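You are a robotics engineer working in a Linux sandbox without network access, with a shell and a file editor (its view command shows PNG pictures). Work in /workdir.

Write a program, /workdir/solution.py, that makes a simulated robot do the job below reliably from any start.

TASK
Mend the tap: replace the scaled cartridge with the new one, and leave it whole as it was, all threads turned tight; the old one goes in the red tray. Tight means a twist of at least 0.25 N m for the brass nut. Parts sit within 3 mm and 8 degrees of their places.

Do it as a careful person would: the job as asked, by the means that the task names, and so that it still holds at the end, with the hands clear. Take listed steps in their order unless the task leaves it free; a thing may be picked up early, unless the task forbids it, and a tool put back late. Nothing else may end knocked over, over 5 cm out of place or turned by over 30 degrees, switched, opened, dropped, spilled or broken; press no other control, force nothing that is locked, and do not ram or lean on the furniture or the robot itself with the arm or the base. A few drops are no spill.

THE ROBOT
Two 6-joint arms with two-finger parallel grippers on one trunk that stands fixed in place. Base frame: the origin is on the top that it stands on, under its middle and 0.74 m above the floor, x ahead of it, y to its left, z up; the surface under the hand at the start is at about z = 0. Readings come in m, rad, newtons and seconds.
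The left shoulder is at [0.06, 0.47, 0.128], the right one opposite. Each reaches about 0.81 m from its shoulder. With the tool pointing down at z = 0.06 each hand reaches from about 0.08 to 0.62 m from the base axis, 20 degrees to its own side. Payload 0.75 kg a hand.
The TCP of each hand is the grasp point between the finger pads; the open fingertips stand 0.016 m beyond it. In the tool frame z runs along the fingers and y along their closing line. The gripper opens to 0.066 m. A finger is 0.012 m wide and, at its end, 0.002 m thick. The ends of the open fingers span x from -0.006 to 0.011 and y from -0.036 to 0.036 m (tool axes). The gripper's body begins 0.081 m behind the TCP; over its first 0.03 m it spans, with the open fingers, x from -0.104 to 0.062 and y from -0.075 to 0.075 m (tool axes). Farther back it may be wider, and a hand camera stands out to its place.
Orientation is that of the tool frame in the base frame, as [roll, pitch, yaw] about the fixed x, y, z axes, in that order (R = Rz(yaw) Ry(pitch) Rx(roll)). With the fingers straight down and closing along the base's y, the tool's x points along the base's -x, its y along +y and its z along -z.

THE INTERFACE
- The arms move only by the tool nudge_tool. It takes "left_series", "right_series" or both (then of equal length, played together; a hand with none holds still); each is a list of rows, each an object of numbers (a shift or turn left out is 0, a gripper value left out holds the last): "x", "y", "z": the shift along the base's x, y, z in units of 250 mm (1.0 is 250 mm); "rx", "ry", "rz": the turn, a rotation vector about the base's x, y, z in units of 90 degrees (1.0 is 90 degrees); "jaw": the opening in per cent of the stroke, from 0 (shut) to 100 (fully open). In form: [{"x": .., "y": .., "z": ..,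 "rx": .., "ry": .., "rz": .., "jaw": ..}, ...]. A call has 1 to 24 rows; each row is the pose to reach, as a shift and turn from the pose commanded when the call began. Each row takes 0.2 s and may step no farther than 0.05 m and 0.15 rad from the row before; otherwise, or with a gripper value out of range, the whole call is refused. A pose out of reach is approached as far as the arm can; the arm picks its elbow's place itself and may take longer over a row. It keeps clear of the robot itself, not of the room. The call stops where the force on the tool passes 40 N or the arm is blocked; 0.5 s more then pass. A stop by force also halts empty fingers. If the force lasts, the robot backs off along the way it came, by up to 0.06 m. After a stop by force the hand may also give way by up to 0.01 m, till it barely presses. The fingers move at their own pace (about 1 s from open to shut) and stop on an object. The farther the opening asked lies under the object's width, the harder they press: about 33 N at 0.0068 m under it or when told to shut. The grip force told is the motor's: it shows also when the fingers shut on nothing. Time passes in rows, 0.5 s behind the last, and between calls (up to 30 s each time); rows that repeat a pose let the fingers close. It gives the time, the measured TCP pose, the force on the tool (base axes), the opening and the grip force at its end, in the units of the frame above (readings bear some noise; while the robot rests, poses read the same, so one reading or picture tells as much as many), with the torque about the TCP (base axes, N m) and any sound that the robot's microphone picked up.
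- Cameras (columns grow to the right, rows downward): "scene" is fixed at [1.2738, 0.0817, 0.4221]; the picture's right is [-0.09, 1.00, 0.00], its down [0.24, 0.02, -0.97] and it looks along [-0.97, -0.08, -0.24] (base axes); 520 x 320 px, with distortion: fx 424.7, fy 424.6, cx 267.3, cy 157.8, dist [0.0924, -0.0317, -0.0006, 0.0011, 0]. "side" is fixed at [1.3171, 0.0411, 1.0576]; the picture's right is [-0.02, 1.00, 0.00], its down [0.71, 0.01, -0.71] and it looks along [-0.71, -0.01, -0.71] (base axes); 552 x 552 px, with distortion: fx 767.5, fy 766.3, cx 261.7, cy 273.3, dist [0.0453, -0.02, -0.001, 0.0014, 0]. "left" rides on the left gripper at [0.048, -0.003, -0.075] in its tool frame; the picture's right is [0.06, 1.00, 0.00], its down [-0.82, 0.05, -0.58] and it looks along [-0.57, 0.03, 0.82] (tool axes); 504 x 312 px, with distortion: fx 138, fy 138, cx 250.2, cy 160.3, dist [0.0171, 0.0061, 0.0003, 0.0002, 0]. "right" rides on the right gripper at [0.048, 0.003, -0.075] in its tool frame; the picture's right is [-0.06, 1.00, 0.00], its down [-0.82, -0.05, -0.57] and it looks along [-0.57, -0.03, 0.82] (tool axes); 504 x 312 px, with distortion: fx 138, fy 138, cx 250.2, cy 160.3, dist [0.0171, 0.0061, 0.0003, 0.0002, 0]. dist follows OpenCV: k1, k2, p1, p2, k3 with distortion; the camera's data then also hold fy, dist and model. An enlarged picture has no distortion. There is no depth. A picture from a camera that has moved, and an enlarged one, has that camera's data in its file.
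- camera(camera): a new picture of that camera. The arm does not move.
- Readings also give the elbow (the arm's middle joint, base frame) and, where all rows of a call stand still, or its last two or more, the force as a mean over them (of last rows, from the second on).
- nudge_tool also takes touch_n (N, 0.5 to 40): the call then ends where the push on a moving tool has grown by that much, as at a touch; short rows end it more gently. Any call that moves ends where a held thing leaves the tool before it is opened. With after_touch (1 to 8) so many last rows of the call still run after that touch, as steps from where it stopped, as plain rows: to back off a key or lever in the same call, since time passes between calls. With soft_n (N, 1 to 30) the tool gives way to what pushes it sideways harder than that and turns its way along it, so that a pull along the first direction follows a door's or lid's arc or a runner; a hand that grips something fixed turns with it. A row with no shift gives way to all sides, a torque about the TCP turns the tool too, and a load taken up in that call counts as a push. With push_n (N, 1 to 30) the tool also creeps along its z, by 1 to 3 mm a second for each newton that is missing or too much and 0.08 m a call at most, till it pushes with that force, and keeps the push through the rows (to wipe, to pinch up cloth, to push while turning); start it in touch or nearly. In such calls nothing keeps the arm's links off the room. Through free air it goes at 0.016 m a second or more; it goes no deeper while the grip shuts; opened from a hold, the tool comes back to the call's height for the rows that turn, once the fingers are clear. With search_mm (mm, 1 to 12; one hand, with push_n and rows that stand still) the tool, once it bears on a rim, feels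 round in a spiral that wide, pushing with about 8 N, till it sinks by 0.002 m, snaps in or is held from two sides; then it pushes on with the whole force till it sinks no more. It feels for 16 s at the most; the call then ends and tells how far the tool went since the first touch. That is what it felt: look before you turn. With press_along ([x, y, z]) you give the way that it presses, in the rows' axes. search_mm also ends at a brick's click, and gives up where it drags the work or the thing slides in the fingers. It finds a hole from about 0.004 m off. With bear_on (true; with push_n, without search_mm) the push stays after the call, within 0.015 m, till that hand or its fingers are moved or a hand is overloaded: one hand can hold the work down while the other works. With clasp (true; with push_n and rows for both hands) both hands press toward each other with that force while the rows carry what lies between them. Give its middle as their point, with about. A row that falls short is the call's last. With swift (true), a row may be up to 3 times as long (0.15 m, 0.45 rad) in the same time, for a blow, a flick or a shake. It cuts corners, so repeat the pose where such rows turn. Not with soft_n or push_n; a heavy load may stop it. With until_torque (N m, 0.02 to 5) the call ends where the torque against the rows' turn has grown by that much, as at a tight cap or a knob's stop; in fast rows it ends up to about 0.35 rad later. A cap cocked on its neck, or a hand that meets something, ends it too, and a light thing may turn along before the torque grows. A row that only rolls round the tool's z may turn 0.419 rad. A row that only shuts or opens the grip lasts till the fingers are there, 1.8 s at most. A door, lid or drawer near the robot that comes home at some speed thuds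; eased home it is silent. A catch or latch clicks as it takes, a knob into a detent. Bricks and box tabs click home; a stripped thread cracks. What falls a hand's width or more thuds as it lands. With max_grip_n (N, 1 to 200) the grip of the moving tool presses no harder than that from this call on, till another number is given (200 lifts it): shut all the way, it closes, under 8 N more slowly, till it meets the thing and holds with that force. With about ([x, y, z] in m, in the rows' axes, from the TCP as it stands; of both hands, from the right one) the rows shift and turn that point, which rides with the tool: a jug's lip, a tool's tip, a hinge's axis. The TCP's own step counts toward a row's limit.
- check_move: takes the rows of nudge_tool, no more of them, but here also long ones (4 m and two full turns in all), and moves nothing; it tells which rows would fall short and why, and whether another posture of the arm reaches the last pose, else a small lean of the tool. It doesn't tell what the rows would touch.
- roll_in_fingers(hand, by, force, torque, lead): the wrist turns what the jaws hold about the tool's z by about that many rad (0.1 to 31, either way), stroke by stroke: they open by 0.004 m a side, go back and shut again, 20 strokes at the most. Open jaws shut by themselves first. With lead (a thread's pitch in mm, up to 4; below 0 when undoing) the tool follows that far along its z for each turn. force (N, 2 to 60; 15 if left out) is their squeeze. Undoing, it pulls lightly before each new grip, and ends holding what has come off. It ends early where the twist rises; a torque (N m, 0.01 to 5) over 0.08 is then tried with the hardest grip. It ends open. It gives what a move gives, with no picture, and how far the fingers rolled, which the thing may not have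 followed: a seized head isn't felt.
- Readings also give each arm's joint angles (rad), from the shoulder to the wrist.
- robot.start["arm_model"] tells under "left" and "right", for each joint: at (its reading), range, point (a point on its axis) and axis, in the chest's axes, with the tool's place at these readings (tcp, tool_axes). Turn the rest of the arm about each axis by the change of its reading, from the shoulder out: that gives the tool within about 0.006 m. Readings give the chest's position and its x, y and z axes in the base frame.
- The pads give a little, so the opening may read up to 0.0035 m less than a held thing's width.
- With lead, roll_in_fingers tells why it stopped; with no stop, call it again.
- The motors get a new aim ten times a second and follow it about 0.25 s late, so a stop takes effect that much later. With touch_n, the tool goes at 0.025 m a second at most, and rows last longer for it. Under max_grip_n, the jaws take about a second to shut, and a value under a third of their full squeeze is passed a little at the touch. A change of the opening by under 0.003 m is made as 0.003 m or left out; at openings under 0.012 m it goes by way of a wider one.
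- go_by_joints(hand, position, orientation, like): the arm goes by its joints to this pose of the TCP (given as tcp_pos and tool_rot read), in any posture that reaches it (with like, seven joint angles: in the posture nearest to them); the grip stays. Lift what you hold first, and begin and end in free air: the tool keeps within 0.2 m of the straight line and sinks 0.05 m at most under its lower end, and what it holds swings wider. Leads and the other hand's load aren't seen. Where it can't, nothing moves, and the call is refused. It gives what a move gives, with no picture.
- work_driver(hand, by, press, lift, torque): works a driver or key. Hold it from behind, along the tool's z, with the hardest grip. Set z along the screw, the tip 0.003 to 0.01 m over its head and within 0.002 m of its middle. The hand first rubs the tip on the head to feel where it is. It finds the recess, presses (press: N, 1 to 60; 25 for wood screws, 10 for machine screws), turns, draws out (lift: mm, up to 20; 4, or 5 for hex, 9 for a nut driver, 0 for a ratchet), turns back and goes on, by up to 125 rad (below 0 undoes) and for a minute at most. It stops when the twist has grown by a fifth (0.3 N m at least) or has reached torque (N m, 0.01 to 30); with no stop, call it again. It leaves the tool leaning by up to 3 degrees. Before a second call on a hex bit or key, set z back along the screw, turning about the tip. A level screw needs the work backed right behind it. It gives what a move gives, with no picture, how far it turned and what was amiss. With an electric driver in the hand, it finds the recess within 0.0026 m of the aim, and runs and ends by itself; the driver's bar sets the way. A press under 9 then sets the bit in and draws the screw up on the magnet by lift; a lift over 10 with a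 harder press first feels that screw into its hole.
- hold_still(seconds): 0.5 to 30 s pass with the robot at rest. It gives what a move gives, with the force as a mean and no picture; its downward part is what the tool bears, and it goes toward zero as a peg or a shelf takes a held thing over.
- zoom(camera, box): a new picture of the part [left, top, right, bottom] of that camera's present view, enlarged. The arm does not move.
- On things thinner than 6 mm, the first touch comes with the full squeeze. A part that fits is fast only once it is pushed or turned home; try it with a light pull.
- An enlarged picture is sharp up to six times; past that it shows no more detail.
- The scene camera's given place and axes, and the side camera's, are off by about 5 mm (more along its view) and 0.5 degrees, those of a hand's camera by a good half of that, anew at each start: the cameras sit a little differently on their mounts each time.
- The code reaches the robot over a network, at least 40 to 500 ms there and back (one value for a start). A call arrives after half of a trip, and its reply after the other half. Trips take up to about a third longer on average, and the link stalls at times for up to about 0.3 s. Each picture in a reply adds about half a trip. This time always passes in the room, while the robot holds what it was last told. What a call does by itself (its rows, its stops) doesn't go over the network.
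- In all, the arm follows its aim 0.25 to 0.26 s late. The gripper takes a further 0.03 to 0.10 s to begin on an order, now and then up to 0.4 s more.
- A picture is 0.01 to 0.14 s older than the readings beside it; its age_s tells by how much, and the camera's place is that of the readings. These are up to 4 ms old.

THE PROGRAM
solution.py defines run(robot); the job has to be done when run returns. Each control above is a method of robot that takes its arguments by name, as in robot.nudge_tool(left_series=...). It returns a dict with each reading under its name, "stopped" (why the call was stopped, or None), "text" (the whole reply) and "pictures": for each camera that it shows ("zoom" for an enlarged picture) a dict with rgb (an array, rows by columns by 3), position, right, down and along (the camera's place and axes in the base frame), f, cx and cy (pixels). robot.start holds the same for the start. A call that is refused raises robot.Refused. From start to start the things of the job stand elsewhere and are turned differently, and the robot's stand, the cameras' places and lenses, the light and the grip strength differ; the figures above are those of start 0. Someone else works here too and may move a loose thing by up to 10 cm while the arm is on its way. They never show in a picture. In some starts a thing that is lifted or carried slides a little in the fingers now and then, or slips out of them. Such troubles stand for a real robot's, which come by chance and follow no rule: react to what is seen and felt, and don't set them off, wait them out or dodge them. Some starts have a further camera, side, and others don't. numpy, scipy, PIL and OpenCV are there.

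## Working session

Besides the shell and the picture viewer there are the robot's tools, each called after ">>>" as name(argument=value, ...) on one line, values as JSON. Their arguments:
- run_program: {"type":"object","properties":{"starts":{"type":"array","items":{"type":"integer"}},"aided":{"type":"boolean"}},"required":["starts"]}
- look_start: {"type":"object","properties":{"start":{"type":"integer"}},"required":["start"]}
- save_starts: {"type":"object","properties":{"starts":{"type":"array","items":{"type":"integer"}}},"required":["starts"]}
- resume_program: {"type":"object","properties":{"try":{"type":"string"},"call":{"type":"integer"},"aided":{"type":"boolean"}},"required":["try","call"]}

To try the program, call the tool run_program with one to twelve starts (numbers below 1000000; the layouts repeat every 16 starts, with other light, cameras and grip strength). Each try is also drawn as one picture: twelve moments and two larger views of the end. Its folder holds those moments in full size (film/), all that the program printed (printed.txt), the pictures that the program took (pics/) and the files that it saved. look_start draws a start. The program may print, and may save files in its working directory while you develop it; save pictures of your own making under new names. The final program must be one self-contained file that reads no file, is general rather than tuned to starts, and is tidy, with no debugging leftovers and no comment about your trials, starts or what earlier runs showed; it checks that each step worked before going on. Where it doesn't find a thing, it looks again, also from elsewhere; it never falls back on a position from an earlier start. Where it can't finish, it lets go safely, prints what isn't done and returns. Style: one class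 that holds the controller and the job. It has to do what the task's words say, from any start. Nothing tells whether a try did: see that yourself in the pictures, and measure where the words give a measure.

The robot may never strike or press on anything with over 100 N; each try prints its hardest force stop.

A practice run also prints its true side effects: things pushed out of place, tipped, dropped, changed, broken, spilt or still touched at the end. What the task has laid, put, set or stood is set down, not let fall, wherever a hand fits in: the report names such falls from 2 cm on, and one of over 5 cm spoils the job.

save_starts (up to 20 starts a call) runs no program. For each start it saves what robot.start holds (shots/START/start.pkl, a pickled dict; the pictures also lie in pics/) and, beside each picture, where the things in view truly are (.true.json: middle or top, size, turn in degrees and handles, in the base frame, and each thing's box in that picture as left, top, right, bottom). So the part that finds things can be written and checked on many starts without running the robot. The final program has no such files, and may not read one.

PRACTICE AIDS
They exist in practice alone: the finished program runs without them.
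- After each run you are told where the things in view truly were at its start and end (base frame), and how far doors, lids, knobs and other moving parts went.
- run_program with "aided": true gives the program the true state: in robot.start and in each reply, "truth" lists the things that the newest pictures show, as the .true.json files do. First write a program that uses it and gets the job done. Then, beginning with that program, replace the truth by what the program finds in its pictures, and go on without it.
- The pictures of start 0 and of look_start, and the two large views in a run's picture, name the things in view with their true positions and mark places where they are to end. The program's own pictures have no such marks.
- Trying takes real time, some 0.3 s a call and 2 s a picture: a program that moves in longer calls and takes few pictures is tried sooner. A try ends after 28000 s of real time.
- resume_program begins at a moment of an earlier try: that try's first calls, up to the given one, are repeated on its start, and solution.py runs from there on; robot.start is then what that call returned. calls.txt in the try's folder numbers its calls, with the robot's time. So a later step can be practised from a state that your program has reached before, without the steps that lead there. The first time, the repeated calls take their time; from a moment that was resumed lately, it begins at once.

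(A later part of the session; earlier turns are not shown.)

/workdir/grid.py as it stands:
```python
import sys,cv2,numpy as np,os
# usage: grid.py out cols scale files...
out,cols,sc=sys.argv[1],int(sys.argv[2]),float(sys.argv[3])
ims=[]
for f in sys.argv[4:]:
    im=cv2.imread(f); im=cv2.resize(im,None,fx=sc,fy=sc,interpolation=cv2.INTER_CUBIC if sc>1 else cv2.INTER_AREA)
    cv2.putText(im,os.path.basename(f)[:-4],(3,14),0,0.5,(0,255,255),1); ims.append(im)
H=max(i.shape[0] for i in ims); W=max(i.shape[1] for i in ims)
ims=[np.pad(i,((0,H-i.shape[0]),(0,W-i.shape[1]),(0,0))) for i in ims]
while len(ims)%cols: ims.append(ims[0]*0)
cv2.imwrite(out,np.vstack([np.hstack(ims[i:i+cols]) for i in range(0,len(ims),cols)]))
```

>>> run_program(starts=[0], aided=true)

```text
start 0: the program ran to its end; ended at 10 s after 7 calls; force stops 0; side effects: none; picture: runs/004_start0/film.png
truly, at the start (base frame, m): new cartridge middle [0.331, 0.107, 0.039], turned 154.0 degrees; cover dome middle [0.453, -0.092, 0.104], turned 135.0 degrees; tap lever middle [0.427, -0.066, 0.14], turned 135.0 degrees; red tray top [0.559, -0.233, 0.012], turned 135.0 degrees; tap leaflet middle [0.196, -0.208, 0.133], turned 148.0 degrees; tap body middle [0.433, -0.072, 0.054], turned 135.0 degrees; blue work mat middle [0.445, -0.078, 0.004], turned 135.0 degrees; red tray middle [0.559, -0.233, 0.018], turned 135.0 degrees
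truly, at the end (base frame, m): new cartridge middle [0.331, 0.107, 0.039], turned 154.0 degrees; cover dome middle [0.453, -0.092, 0.104], turned 135.0 degrees; tap lever middle [0.427, -0.066, 0.14], turned 135.0 degrees; red tray top [0.559, -0.233, 0.012], turned 135.0 degrees; tap body middle [0.433, -0.072, 0.054], turned 135.0 degrees; blue work mat middle [0.445, -0.078, 0.004], turned 135.0 degrees; tap leaflet middle [0.196, -0.208, 0.133], turned 148.0 degrees; red tray middle [0.559, -0.233, 0.018], turned 135.0 degrees; green draining board middle [0.349, -0.265, -0.138], turned 45.0 degrees
.012, -2.376]
right_contact_force: [-4.6, -4.6, -3.0]
right_moment: [0.08, -0.04, 0.02]
right_gripper_width: 0.066
right_grasp_force: 0.1
right_joint angles: [0.843, 0.365, 0.0, 0.892, 0.009, 1.897, 0.08]
right_elbow: [0.168, -0.348, 0.3872]
right joints allow a turn about the tool's z of: [2.967, -3.142]
chest position: [-0.0001, 0.0001, 0.1279]
chest axes: [[1.0, 0.0, 0.0], [0.0, 1.0, 0.0], [0.0, 0.0, 1.0]] [] ['stopped', 'text', 't', 'left_tcp_pos', 'left_tool_rot', 'left_contact_force', 'left_moment', 'left_gripper_width', 'left_grasp_force', 'left_joint angles', 'left_elbow', 'right_tcp_pos', 'right_tool_rot', 'right_contact_force', 'right_moment', 'right_gripper_width', 'right_grasp_force', 'right_joint angles', 'right_elbow', "right joints allow a turn about the tool's z of", 'chest position', 'chest axes', 'truth', 'pictures']
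t: 6.3
left_tcp_pos: [0.2819, 0.0693, 0.3098]
left_tool_rot: [3.131, -0.005, 3.14]
left_contact_force: [-1.0, 2.4, -2.3]
left_moment: [-0.04, -0.05, -0.01]
left_gripper_width: 0.066
left_grasp_force: 0.1
left_joint angles: [1.065, 0.522, 0.0, 0.52, 0.002, 2.112, 1.063]
left_elbow: [0.1581, 0.2939, 0.358]
right_tcp_pos: [0.3953, -0.1363, 0.2248]
right_tool_rot: [3.135, -0.004, -2.375]
right_contact_force: [0.5, 0.3, 1.6]
right_moment: [-0.06, 0.07, -0.01]
right_gripper_width: 0.066
right_grasp_force: 0.0
right_joint angles: [0.78, 0.424, 0.0, 0.988, 0.007, 1.735, 0.014]
right_elbow: [0.1861, -0.3449, 0.3769]
right joints allow a turn about the tool's z of: [2.967, -2.967]
chest position: [-0.0001, 0.0001, 0.1279]
chest axes: [[1.0, 0.0, 0.0], [0.0, 1.0, 0.0], [0.0, 0.0, 1.0]] []
taken ['right'] ['stopped', 'text', 'taken', 'truth', 'pictures']
t: 8.9
left_tcp_pos: [0.2819, 0.0692, 0.3099]
left_tool_rot: [3.131, -0.005, 3.14]
left_contact_force: [-0.5, 2.1, -1.8]
left_mean force: [-1.04, 2.2, -1.72]
left_moment: [-0.06, -0.02, -0.02]
left_gripper_width: 0.066
left_grasp_force: 0.1
left_joint angles: [1.065, 0.524, 0.0, 0.518, 0.0, 2.112, 1.063]
left_elbow: [0.1581, 0.2939, 0.358]
right_tcp_pos: [0.3955, -0.1366, 0.2233]
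right_tool_rot: [3.135, -0.007, -2.375]
right_contact_force: [-0.5, -0.3, 1.1]
right_mean force: [0.36, 0.62, 1.41]
right_moment: [-0.05, 0.04, -0.03]
right_gripper_width: 0.066
right_grasp_force: 0.1
right_joint angles: [0.778, 0.426, 0.0, 0.99, 0.007, 1.733, 0.014]
right_elbow: [0.1871, -0.3449, 0.377]
chest position: [-0.0001, 0.0001, 0.1279]
chest axes: [[1.0, 0.0, 0.0], [0.0, 1.0, 0.0], [0.0, 0.0, 1.0]] []
```

```bash
cd /workdir; head -c 3500 runs/004_start0/printed.txt | cut -c1-1200; ls runs/004_start0/pics; cat runs/004_start0/calls.txt; python3 grid.py v/a.png 2 1.6 $(ls runs/004_start0/pics/*.png | grep -v 000_)
```

```text
/workdir/runs/004_start0 True
[{'name': 'new cartridge', 'centre': [0.331, 0.107, 0.039], 'size': [0.035, 0.035, 0.062], 'yaw': 154.0, 'tilt': 0, 'foot_top_z': [0.008, 0.07]}, {'name': 'cover dome', 'centre': [0.453, -0.092, 0.104], 'size': [0.056, 0.056, 0.032], 'yaw': 135.0, 'tilt': 0, 'foot_top_z': [0.088, 0.12]}, {'name': 'tap lever', 'centre': [0.427, -0.066, 0.14], 'size': [0.118, 0.046, 0.035], 'yaw': 135.0, 'tilt': 0, 'foot_top_z': [0.122, 0.157]}, {'name': 'red tray', 'top': [0.559, -0.233, 0.012], 'size': [0.086, 0.106], 'yaw': 135.0}, {'name': 'tap leaflet', 'centre': [0.196, -0.208, 0.133], 'size': [0.42, 0.193, 0.265], 'yaw': 148.0, 'tilt': 0, 'foot_top_z': [0.0, 0.265]}, {'name': 'tap body', 'centre': [0.433, -0.072, 0.054], 'size': [0.196, 0.11, 0.092], 'yaw': 135.0, 'tilt': 0, 'foot_top_z': [0.008, 0.1]}, {'name': 'blue work mat', 'centre': [0.445, -0.078, 0.004], 'size': [0.5, 0.22, 0.008], 'yaw': 135.0, 'tilt': 0, 'foot_top_z': [0.0, 0.008]}, {'name': 'red tray', 'centre': [0.559, -0.233, 0.018], 'size': [0.095, 0.115, 0.02], 'yaw': 135.0, 'tilt': 0, 'foot_top_z': [0.008, 0.028]}]
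{'stopped': None, 'text': 'right hand would fall short: row 3, 4 (row 3: joint 5 at its end (1 is at the shoulder); short by 0.048 m and 0.192 rad; another posture of the arm reaches the last pose)', 'right hand would fall short': 'row 3, 4 (row 3: joint 5 at its end (1 is at the shoulder); short by 0.048 m and 0.192 rad; another posture of the arm reaches the last pose)', 'truth': [{'name': 'new cartridge', 'centre': [0.331, 0.107, 0.039], 'size': [0.035, 0.035, 0.062], 'yaw': 154.0, 'tilt': 0, 'foot_top_z': [0.008, 0.07]}, {'name': 'cover dome', 'centre': [0.453, -0.092, 0.104], 'size': [0.056, 0.056, 0.032], 'yaw': 135.0, 'tilt': 0, 'foot_top_z': [0.088, 0.12]}, {'name': 'tap lever', 'centre': [0.427, -0.066, 0.14], 'size': [0.118, 0.046, 0.035], 'yaw': 135.0, 'tilt': 0, 'foot_top_z': [0.122, 0.157]}, {'name': 'red tray', 'top': [0.559, -0.233, 0.012], 'size': [0.086, 0.106], 'yaw': 135.0}, {'name': 'tap leaflet', 'centre': [0.196, -0.208, 0.133], 'size': [0.42, 0.193, 0.265], 'yaw': 148.0, 'tilt': 0, 'foot_top_z': [0.0, 0.265]}, {'name': 'tap body', 'centre': [0.433, -0.072, 0.054], 'size': [0.196, 0.11, 0.092], 'yaw': 135.0, 'tilt': 0, 'foot_top_z': [0.008, 0.1]}, {'name': 'bl
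1.0364556312561035 t: 3.3
left_tcp_pos: [0.2819, 0.0694, 0.3096]
left_tool_rot: [3.131, -0.007, 3.14]
left_contact_force: [-1.1, 3.7, -2.9]
left_moment: [-0.06, -0.03, 0.02]
left_gripper_width: 0.066
left_grasp_force: 0.1
left_joint angles: [1.065, 0.522, 0.0, 0.522, 0.002, 2.112, 1.063]
left_elbow: [0.157, 0.2941, 0.3579]
right_tcp_pos: [0.3551, -0.1359, 0.28]
right_tool_rot: [3.134, -0.012, -2.376]
right_contact_force: [-4.6, -4.6, -3.0]
right_moment: [0.08, -0.04, 0.02]
right_gripper_width: 0.066
right_grasp_force: 0.1
right_joint angles: [0.843, 0.365, 0.0, 0.892, 0.009, 1.897, 0.08]
right_elbow: [0.168, -0.348, 0.3872]
right joints allow a turn about the tool's z of: [2.967, -3.142]
chest position: [-0.0001, 0.0001, 0.1279]
chest axes: [[1.0, 0.0, 0.0], [0.0, 1.0, 0.0], [0.0, 0.0, 1.0]] [] ['stopped', 'text', 't', 'left_tcp_pos', 'left_tool_rot', 'left_contact_force', 'left_mome
000_left.json
000_left.png
000_right.json
000_right.png
000_scene.json
000_scene.png
000_side.json
000_side.png
005_right.json
005_right.png
007_side.json
007_side.png
008_scene.json
008_scene.png
1 0.3 s check_move
2 3.3 s nudge_tool
3 6.3 s nudge_tool
4 6.7 s camera
5 8.9 s hold_still
6 9.4 s camera
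7 10.1 s camera
```

View /workdir/v/a.png

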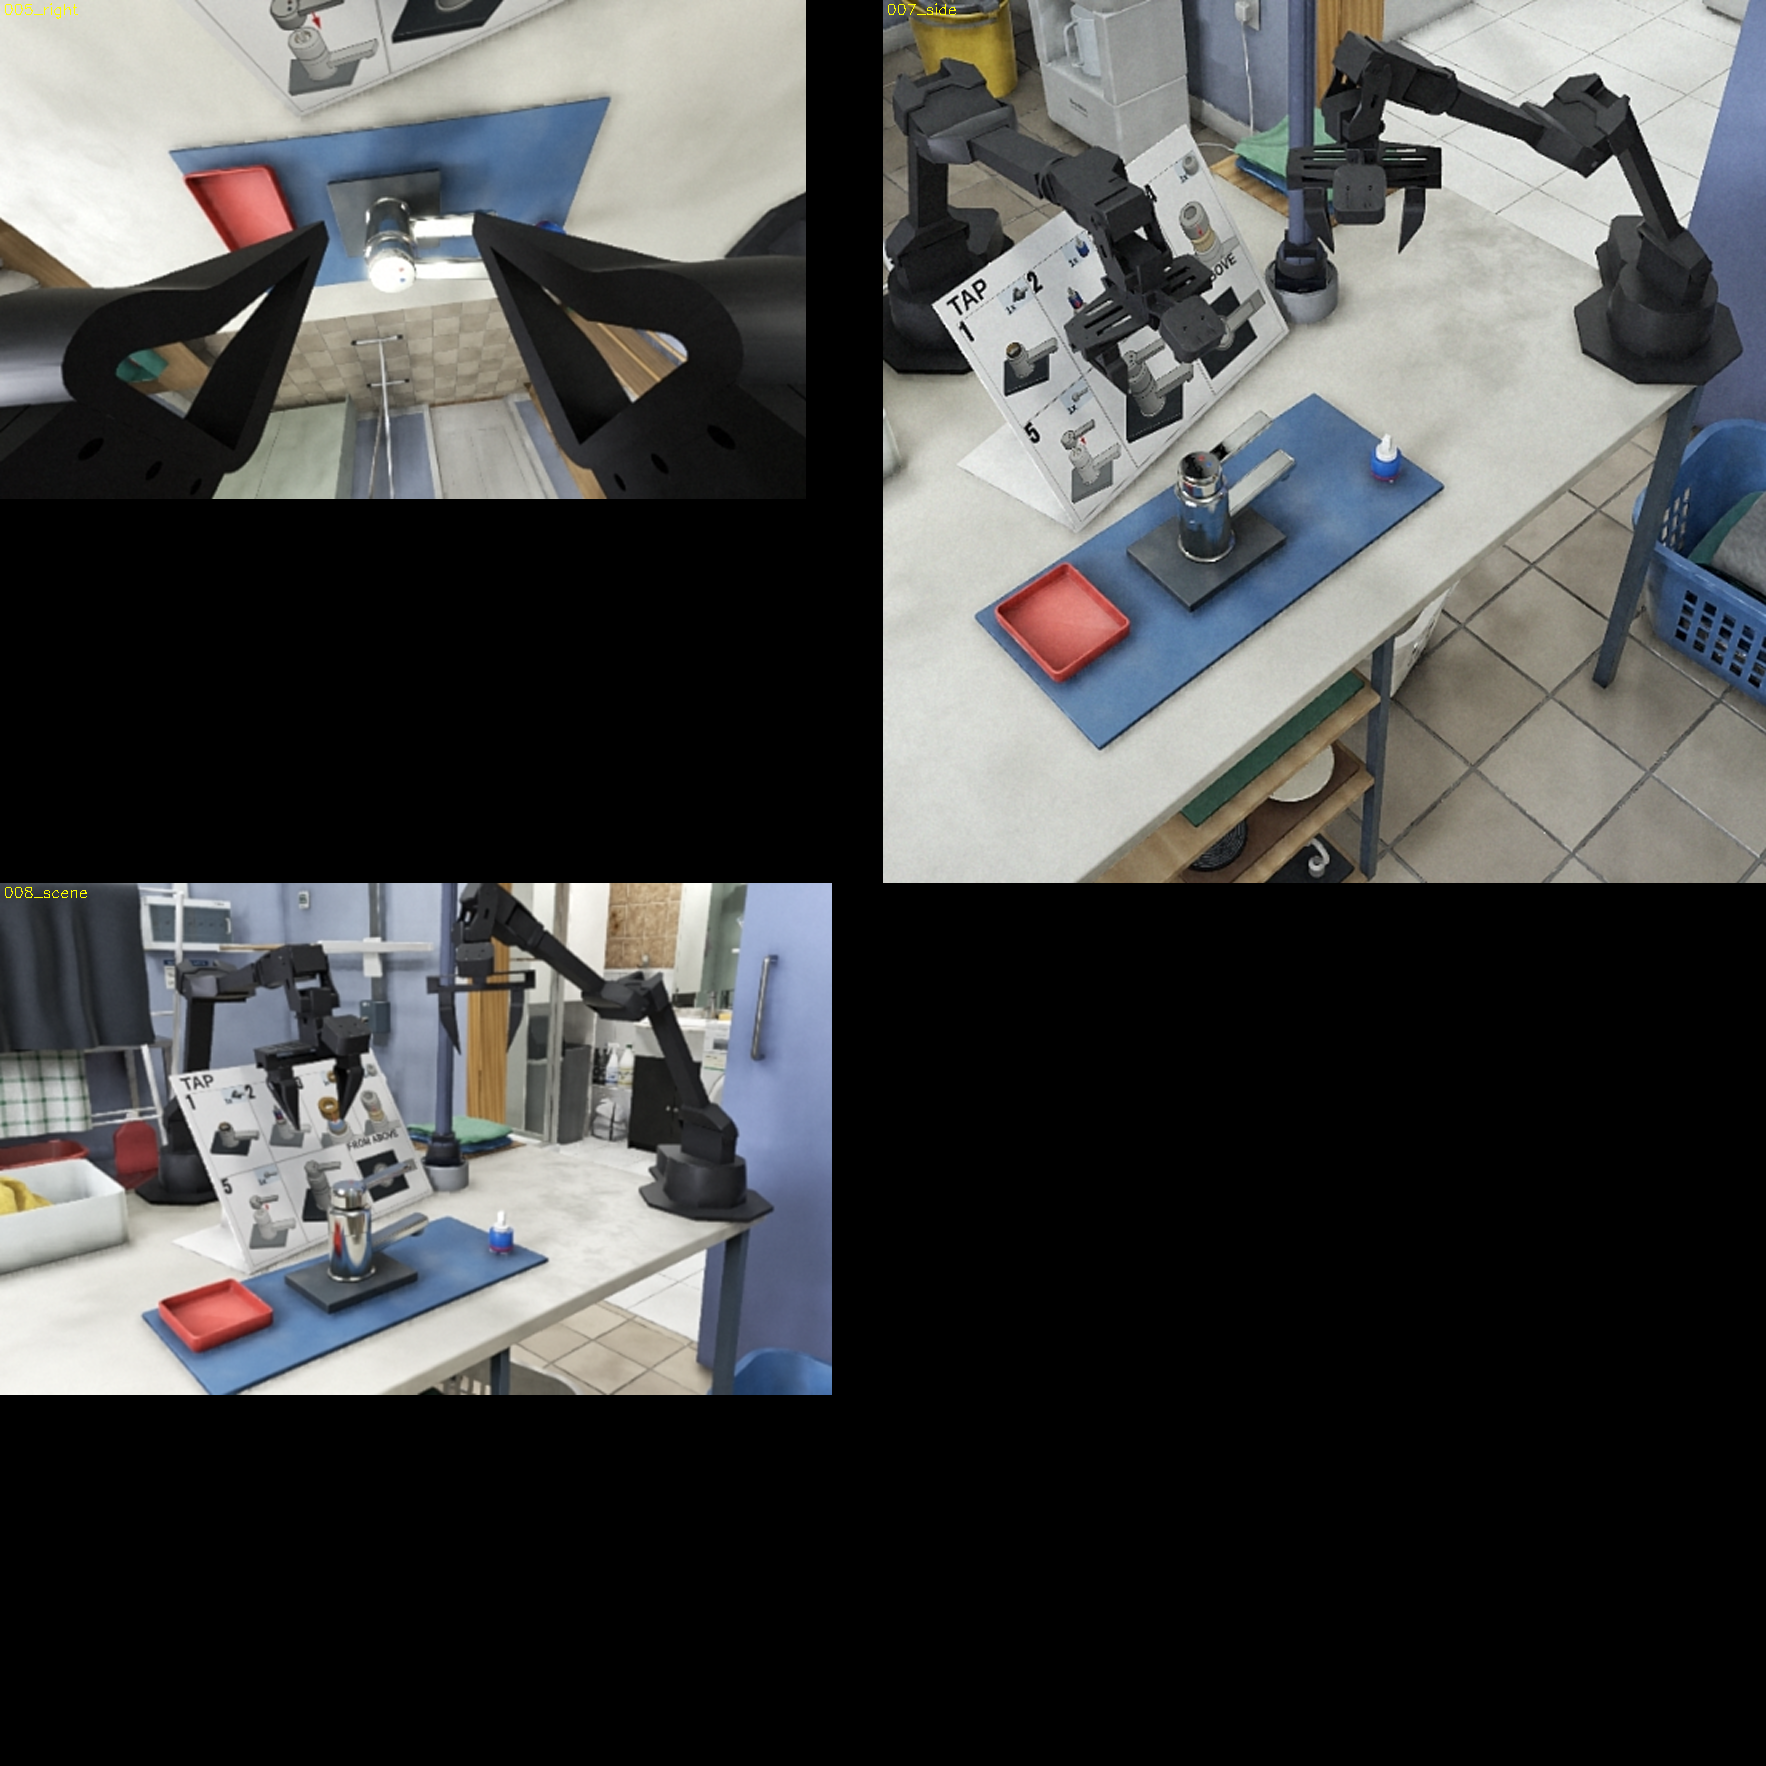

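```bash
cd /workdir; mkdir -p dev; cat > dev/geo.py <<'E'
import numpy as np, cv2
from scipy.spatial.transform import Rotation as Ro
def rot(v): return Ro.from_rotvec(np.asarray(v,float)).as_matrix()
def rotvec(R): return Ro.from_matrix(R).as_rotvec()
def pose(R=np.eye(3),p=(0,0,0)):
    T=np.eye(4); T[:3,:3]=R; T[:3,3]=p; return T
def inv(T): return pose(T[:3,:3].T,-T[:3,:3].T@T[:3,3])
def put(T,P): return np.asarray(P,float)@T[:3,:3].T+T[:3,3]
def flat(x,y,yaw,z=0.): return pose(rot([0,0,yaw]),[x,y,z])
def down(p,heading,lean=0.):
    "tool pointing down; camera looks toward heading; lean: fingers point toward heading"
    return pose(rot([0,0,heading])@rot([0,-lean,0])@np.diag([-1.,1,-1]),p)
def tcp(r,h): return pose(Ro.from_euler('xyz',r[h+'_tool_rot']).as_matrix(),r[h+'_tcp_pos'])
def campose(c):
    R=np.array([c['right'],c['down'],c['along']],float).T
    u,_,vt=np.linalg.svd(R); return pose(u@vt,c['position'])
def project(c,T,P):
    Q=put(inv(T),P); z=np.maximum(Q[...,2],1e-4); x=Q[...,0]/z; y=Q[...,1]/z
    if c.get('dist') is not None:
        k1,k2,p1,p2,k3=c['dist']; r=np.minimum(x*x+y*y,6); g=1+k1*r+k2*r*r+k3*r**3
        x,y=x*g+2*p1*x*y+p2*(r+2*x*x),y*g+p1*(r+2*y*y)+2*p2*x*y
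    return np.stack([c['cx']+c['f']*x,c['cy']+c.get('fy',c['f'])*y],-1)
def rays(c,T,uv):
    uv=np.asarray(uv,float)
    xd=(uv[...,0]-c['cx'])/c['f']; yd=(uv[...,1]-c['cy'])/c.get('fy',c['f']); x,y=xd,yd
    if c.get('dist') is not None:
        k1,k2,p1,p2,k3=c['dist']
        for _ in range(25):
            r=x*x+y*y; g=1+k1*r+k2*r*r+k3*r**3
            x,y=(x+(xd-2*p1*x*y-p2*(r+2*x*x))/g)/2,(y+(yd-p1*(r+2*y*y)-2*p2*x*y)/g)/2
    d=np.stack([x,y,np.ones_like(x)],-1)@T[:3,:3].T
    return d/np.linalg.norm(d,axis=-1,keepdims=True)
def onplane(c,T,uv,z):
    d=rays(c,T,uv); return T[:3,3]+d*((z-T[2,3])/d[...,2])[...,None]
class Chain:
    def __init__(s,start,h):
        m=start['arm_model'][h]; C=pose(np.array(start['chest axes']).T,start['chest position'])
        k=[i for i,a in enumerate(m['axis']) if np.linalg.norm(a)>.5]; s.k=k
        s.q0=np.array(m['at'])[k]; s.lim=np.array(m['range'])[k]
        s.pt=put(C,np.array(m['point'])[k]); a=np.array(m['axis'])[k]@C[:3,:3].T; s.ax=a/np.linalg.norm(a,axis=1)[:,None]
        u,_,vt=np.linalg.svd(np.array(m['tool_axes']).T); s.T0=C@pose(u@vt,m['tcp'])
    def fk(s,q):
        T=np.eye(4); P=[];A=[]
        for p,a,d in zip(s.pt,s.ax,q-s.q0):
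            P.append(put(T,p));A.append(T[:3,:3]@a); R=cv2.Rodrigues(a*d)[0]; T=T@pose(R,p-R@p)
        return T@s.T0,np.array(P),np.array(A)
    def jac(s,q):
        T,P,A=s.fk(q); return T,np.vstack([np.cross(A,T[:3,3]-P).T,A.T])
    def ik(s,G,q):
        q=np.array(q,float)
        for _ in range(60):
            T,J=s.jac(q); e=np.r_[G[:3,3]-T[:3,3],rotvec(G[:3,:3]@T[:3,:3].T)]
            if np.abs(e).max()<1e-5: break
            d=np.linalg.solve(J.T@J+1e-5*np.eye(6),J.T@e); q+=d*min(1,.3/np.abs(d).max())
        return q,np.abs(e).max()
E
cat > dev/base.py <<'E'
import numpy as np, pickle
from geo import *
class Base:
    def __init__(s,robot):
        s.robot=robot; s.r=robot.start; s.log=[]; s.n=0
    def call(s,name,**k):
        r=getattr(s.robot,name)(**k); s.n+=1
        if 'right_tcp_pos' in r: s.r=r
        return r
    def shift(s,h,d=(0,0,0),rv=(0,0,0),jaw=None,step=.02,turn=.1,hold=0,**k):
        d=np.array(d,float); rv=np.array(rv,float)
        n=max(1,int(np.ceil(max(np.linalg.norm(d)/step,np.linalg.norm(rv)/turn))))
        parts=int(np.ceil(n/(24-hold))); n=int(np.ceil(n/parts))
        for _ in range(parts):
            rows=[]
            for i in list(range(1,n+1))+[n]*hold:
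                a=d*i/n/parts/.25; b=rv*i/n/parts/(np.pi/2)
                row=dict(zip(['x','y','z','rx','ry','rz'],map(float,np.r_[a,b])))
                if jaw is not None: row['jaw']=float(jaw)
                rows.append(row)
            r=s.call('nudge_tool',**{h+'_series':rows},**k)
            if r['stopped']: print('stopped',r['stopped']); break
        return r
    def goto(s,h,G,**k):
        T=tcp(s.r,h); return s.shift(h,G[:3,3]-T[:3,3],rotvec(G[:3,:3]@T[:3,:3].T),**k)
    def snap(s,cam,tag='',box=None):
        r=s.call('camera',camera=cam) if box is None else s.call('zoom',camera=cam,box=box)
        c=list(r['pictures'].values())[0]
        s.log.append(dict(tag=tag,cam=cam,pic=c,r={k:v for k,v in s.r.items() if k not in('pictures','text')},truth=r.get('truth'),n=s.n))
        return c
    def save(s): pickle.dump(s.log,open('log.pkl','wb'))
E
cat > solution.py <<'E'
import sys; sys.path.insert(0,'/workdir/dev')
from base import *
def run(robot):
    b=Base(robot); h='right'
    tr={t['name']:t for t in robot.start['truth'] if 'centre' in t}
    c=np.array(tr['cover dome']['centre']); c[2]=0
    u=c-[.06,-.47,0]; hd=np.arctan2(u[1],u[0]); u/=np.linalg.norm(u); v=np.array([-u[1],u[0],0])
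    b.shift(h,[0,0,0],hold=3); b.snap(h,'start')
    T=tcp(b.r,h)
    b.goto(h,down(c-.1*u+[0,0,.29],hd),hold=3); b.snap(h)
    for du,dv,z,dh,ln in [(-.06,0,.23,0,0),(-.03,0,.2,0,0),(-.03,0,.2,.6,0),(-.03,0,.2,1.2,0),(-.03,0,.2,.6,0),(-.03,0,.2,0,0),(-.03,0,.2,-.6,0),(-.03,0,.2,-1.2,0),(-.03,0,.2,0,0),
        (-.03,-.05,.2,0,0),(-.03,0,.2,0,0),(-.03,.05,.21,0,0),(-.03,0,.2,0,0),(0,0,.21,0,.3),(-.03,0,.2,0,0),(-.03,0,.21,0,-.05),(-.03,0,.2,0,0),(-.01,0,.185,0,0),(-.01,-.1,.185,0,0),(-.01,-.11,.13,0,0),(-.01,-.11,.10,0,0),(-.01,-.11,.13,0,0)]:
        b.goto(h,down(c+du*u+dv*v+[0,0,z],hd+dh,ln),hold=4); b.snap(h,str((du,dv,z,dh,ln)))
    for j in (70,40,0,100):
        b.shift(h,jaw=j,hold=6); b.snap(h,'jaw%d'%j); print(j,b.r['right_gripper_width'])
        b.snap(h,'jawz%d'%j,box=[170,100,340,205])
    b.save()
E
python3 - <<'E'
import sys; sys.path.insert(0,'/workdir/dev')
from geo import *
import pickle
np.set_printoptions(precision=4,suppress=True,linewidth=150)
for i in [0,1,2,3,4,5]:
    d=pickle.load(open(f'/workdir/shots/{i}/start.pkl','rb'))
    for h in ['left','right']:
        c=d['pictures'][h]; X=inv(tcp(d,h))@campose(c); print(i,h,X[:3,3],rotvec(X[:3,:3]),c['f'],c['cx'],c['cy'],c['dist'])
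E
```

```text
0 left [ 0.0473 -0.0034 -0.075 ] [-0.4902 -0.4637  1.4603] 138.0 250.2 160.3 [0.0171 0.0061 0.0003 0.0002 0.    ]
0 right [ 0.0476  0.0042 -0.0767] [-0.4677 -0.4991  1.5745] 138.0 250.2 160.3 [0.0171 0.0061 0.0003 0.0002 0.    ]
1 left [ 0.0474 -0.0032 -0.0751] [-0.4909 -0.4594  1.4588] 138.0 250.2 160.3 [0.0171 0.0061 0.0003 0.0002 0.    ]
1 right [ 0.0474  0.0035 -0.0763] [-0.4683 -0.4951  1.5736] 138.0 250.2 160.3 [0.0171 0.0061 0.0003 0.0002 0.    ]
2 left [ 0.0476 -0.0032 -0.0754] [-0.4899 -0.4612  1.4584] 138.0 250.2 160.3 [0.0171 0.0061 0.0003 0.0002 0.    ]
2 right [ 0.0471  0.0035 -0.0764] [-0.4687 -0.4971  1.5753] 138.0 250.2 160.3 [0.0171 0.0061 0.0003 0.0002 0.    ]
3 left [ 0.0482 -0.0025 -0.0752] [-0.489  -0.4637  1.4606] 138.0 250.2 160.3 [0.0171 0.0061 0.0003 0.0002 0.    ]
3 right [ 0.0472  0.0015 -0.0764] [-0.4687 -0.4987  1.5753] 138.0 250.2 160.3 [0.0171 0.0061 0.0003 0.0002 0.    ]
4 left [ 0.0473 -0.0023 -0.0753] [-0.4894 -0.4604  1.4607] 138.0 250.2 160.3 [0.0171 0.0061 0.0003 0.0002 0.    ]
4 right [ 0.0481  0.0029 -0.0761] [-0.4668 -0.4972  1.5761] 138.0 250.2 160.3 [0.0171 0.0061 0.0003 0.0002 0.    ]
5 left [ 0.048  -0.0026 -0.0754] [-0.4891 -0.4627  1.4597] 138.0 250.2 160.3 [0.0171 0.0061 0.0003 0.0002 0.    ]
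5 right [ 0.0466  0.0022 -0.0765] [-0.4688 -0.4973  1.5743] 138.0 250.2 160.3 [0.0171 0.0061 0.0003 0.0002 0.    ]
```

>>> run_program(starts=[0,5], aided=true)

```text
start 0: the program ran to its end; ended at 95 s after 60 calls; force stops 0; side effects: none; picture: runs/005_start0/film.png
truly, at the start (base frame, m): new cartridge middle [0.331, 0.107, 0.039], turned 154.0 degrees; cover dome middle [0.453, -0.092, 0.104], turned 135.0 degrees; tap lever middle [0.427, -0.066, 0.14], turned 135.0 degrees; red tray top [0.559, -0.233, 0.012], turned 135.0 degrees; tap leaflet middle [0.196, -0.208, 0.133], turned 148.0 degrees; tap body middle [0.433, -0.072, 0.054], turned 135.0 degrees; blue work mat middle [0.445, -0.078, 0.004], turned 135.0 degrees; red tray middle [0.559, -0.233, 0.018], turned 135.0 degrees
truly, at the end (base frame, m): new cartridge middle [0.331, 0.107, 0.039], turned 154.0 degrees; cover dome middle [0.453, -0.092, 0.104], turned 135.0 degrees; tap lever middle [0.427, -0.066, 0.14], turned 135.0 degrees; red tray top [0.559, -0.233, 0.012], turned 135.0 degrees; red tray middle [0.559, -0.233, 0.018], turned 135.0 degrees; tap body middle [0.433, -0.072, 0.054], turned 135.0 degrees; blue work mat middle [0.445, -0.078, 0.004], turned 135.0 degrees; tap leaflet middle [0.196, -0.208, 0.133], turned 148.0 degrees; green draining board middle [0.349, -0.265, -0.138], turned 45.0 degrees
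70 0.0459
40 0.026
0 0.0
100 0.066

start 5: the program ran to its end; ended at 95 s after 60 calls; force stops 0; side effects: none; picture: runs/005_start5/film.png
truly, at the start (base frame, m): new cartridge middle [0.356, 0.052, 0.039], turned 97.0 degrees; cover dome middle [0.262, -0.099, 0.104], turned 45.0 degrees; tap lever middle [0.287, -0.073, 0.14], turned 45.0 degrees; red tray top [0.12, -0.205, 0.012], turned 45.0 degrees; folded t-shirt middle [0.361, 0.675, 0.036], turned 46.0 degrees; folded t-shirt middle [0.365, 0.667, 0.015], turned 44.0 degrees; pile board middle [0.366, 0.666, 0.003], turned 45.0 degrees; tap leaflet middle [0.226, 0.195, 0.133], turned 49.0 degrees; tap body middle [0.281, -0.079, 0.054], turned 45.0 degrees; red tray middle [0.12, -0.205, 0.018], turned 45.0 degrees; blue work mat middle [0.276, -0.092, 0.004], turned 45.0 degrees
truly, at the end (base frame, m): new cartridge middle [0.356, 0.052, 0.039], turned 97.0 degrees; cover dome middle [0.262, -0.099, 0.104], turned 45.0 degrees; tap lever middle [0.287, -0.073, 0.14], turned 45.0 degrees; red tray top [0.12, -0.205, 0.012], turned 45.0 degrees; tap body middle [0.281, -0.079, 0.054], turned 45.0 degrees; blue work mat middle [0.276, -0.092, 0.004], turned 45.0 degrees; red tray middle [0.12, -0.205, 0.018], turned 45.0 degrees; folded t-shirt middle [0.361, 0.675, 0.036], turned 46.0 degrees; folded t-shirt middle [0.365, 0.667, 0.015], turned 44.0 degrees; pile board middle [0.366, 0.666, 0.003], turned 45.0 degrees; tap leaflet middle [0.226, 0.195, 0.133], turned 49.0 degrees
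70 0.0461
40 0.026
0 0.0
100 0.0656
```

```bash
cd /workdir; python3 - <<'E'
import pickle,cv2,numpy as np
L=pickle.load(open('runs/005_start0/log.pkl','rb'));M=pickle.load(open('runs/005_start5/log.pkl','rb'))
ims=[L[i]['pic']['rgb'] for i in (3,5,19,22)]+[M[i]['pic']['rgb'] for i in (3,9,19)]+[L[i]['pic']['rgb'] for i in (27,29,31)]+[M[i]['pic']['rgb'] for i in (29,31)]
ims=[cv2.resize(i,(504,312)) for i in ims]
cv2.imwrite('v/a.png',np.vstack([np.hstack(ims[i:i+3]) for i in range(0,12,3)])[:,:,::-1])
print(L[3]['truth'][0]); print({k:v for k,v in L[29]['pic'].items() if k!='rgb'},L[29]['pic']['rgb'].shape)
E
```

```text
{'name': 'new cartridge', 'centre': [0.331, 0.107, 0.039], 'size': [0.035, 0.035, 0.062], 'yaw': 154.0, 'tilt': 0, 'foot_top_z': [0.008, 0.07]}
{'position': array([ 0.4856, -0.2091,  0.2139]), 'right': array([-0.6472,  0.7623, -0.0074]), 'down': array([0.6157, 0.5284, 0.5845]), 'along': array([ 0.4495,  0.3737, -0.8114]), 'f': 411.7, 'cx': 237.9, 'cy': 179.3, 'age_s': 0.049} (313, 504, 3)
```

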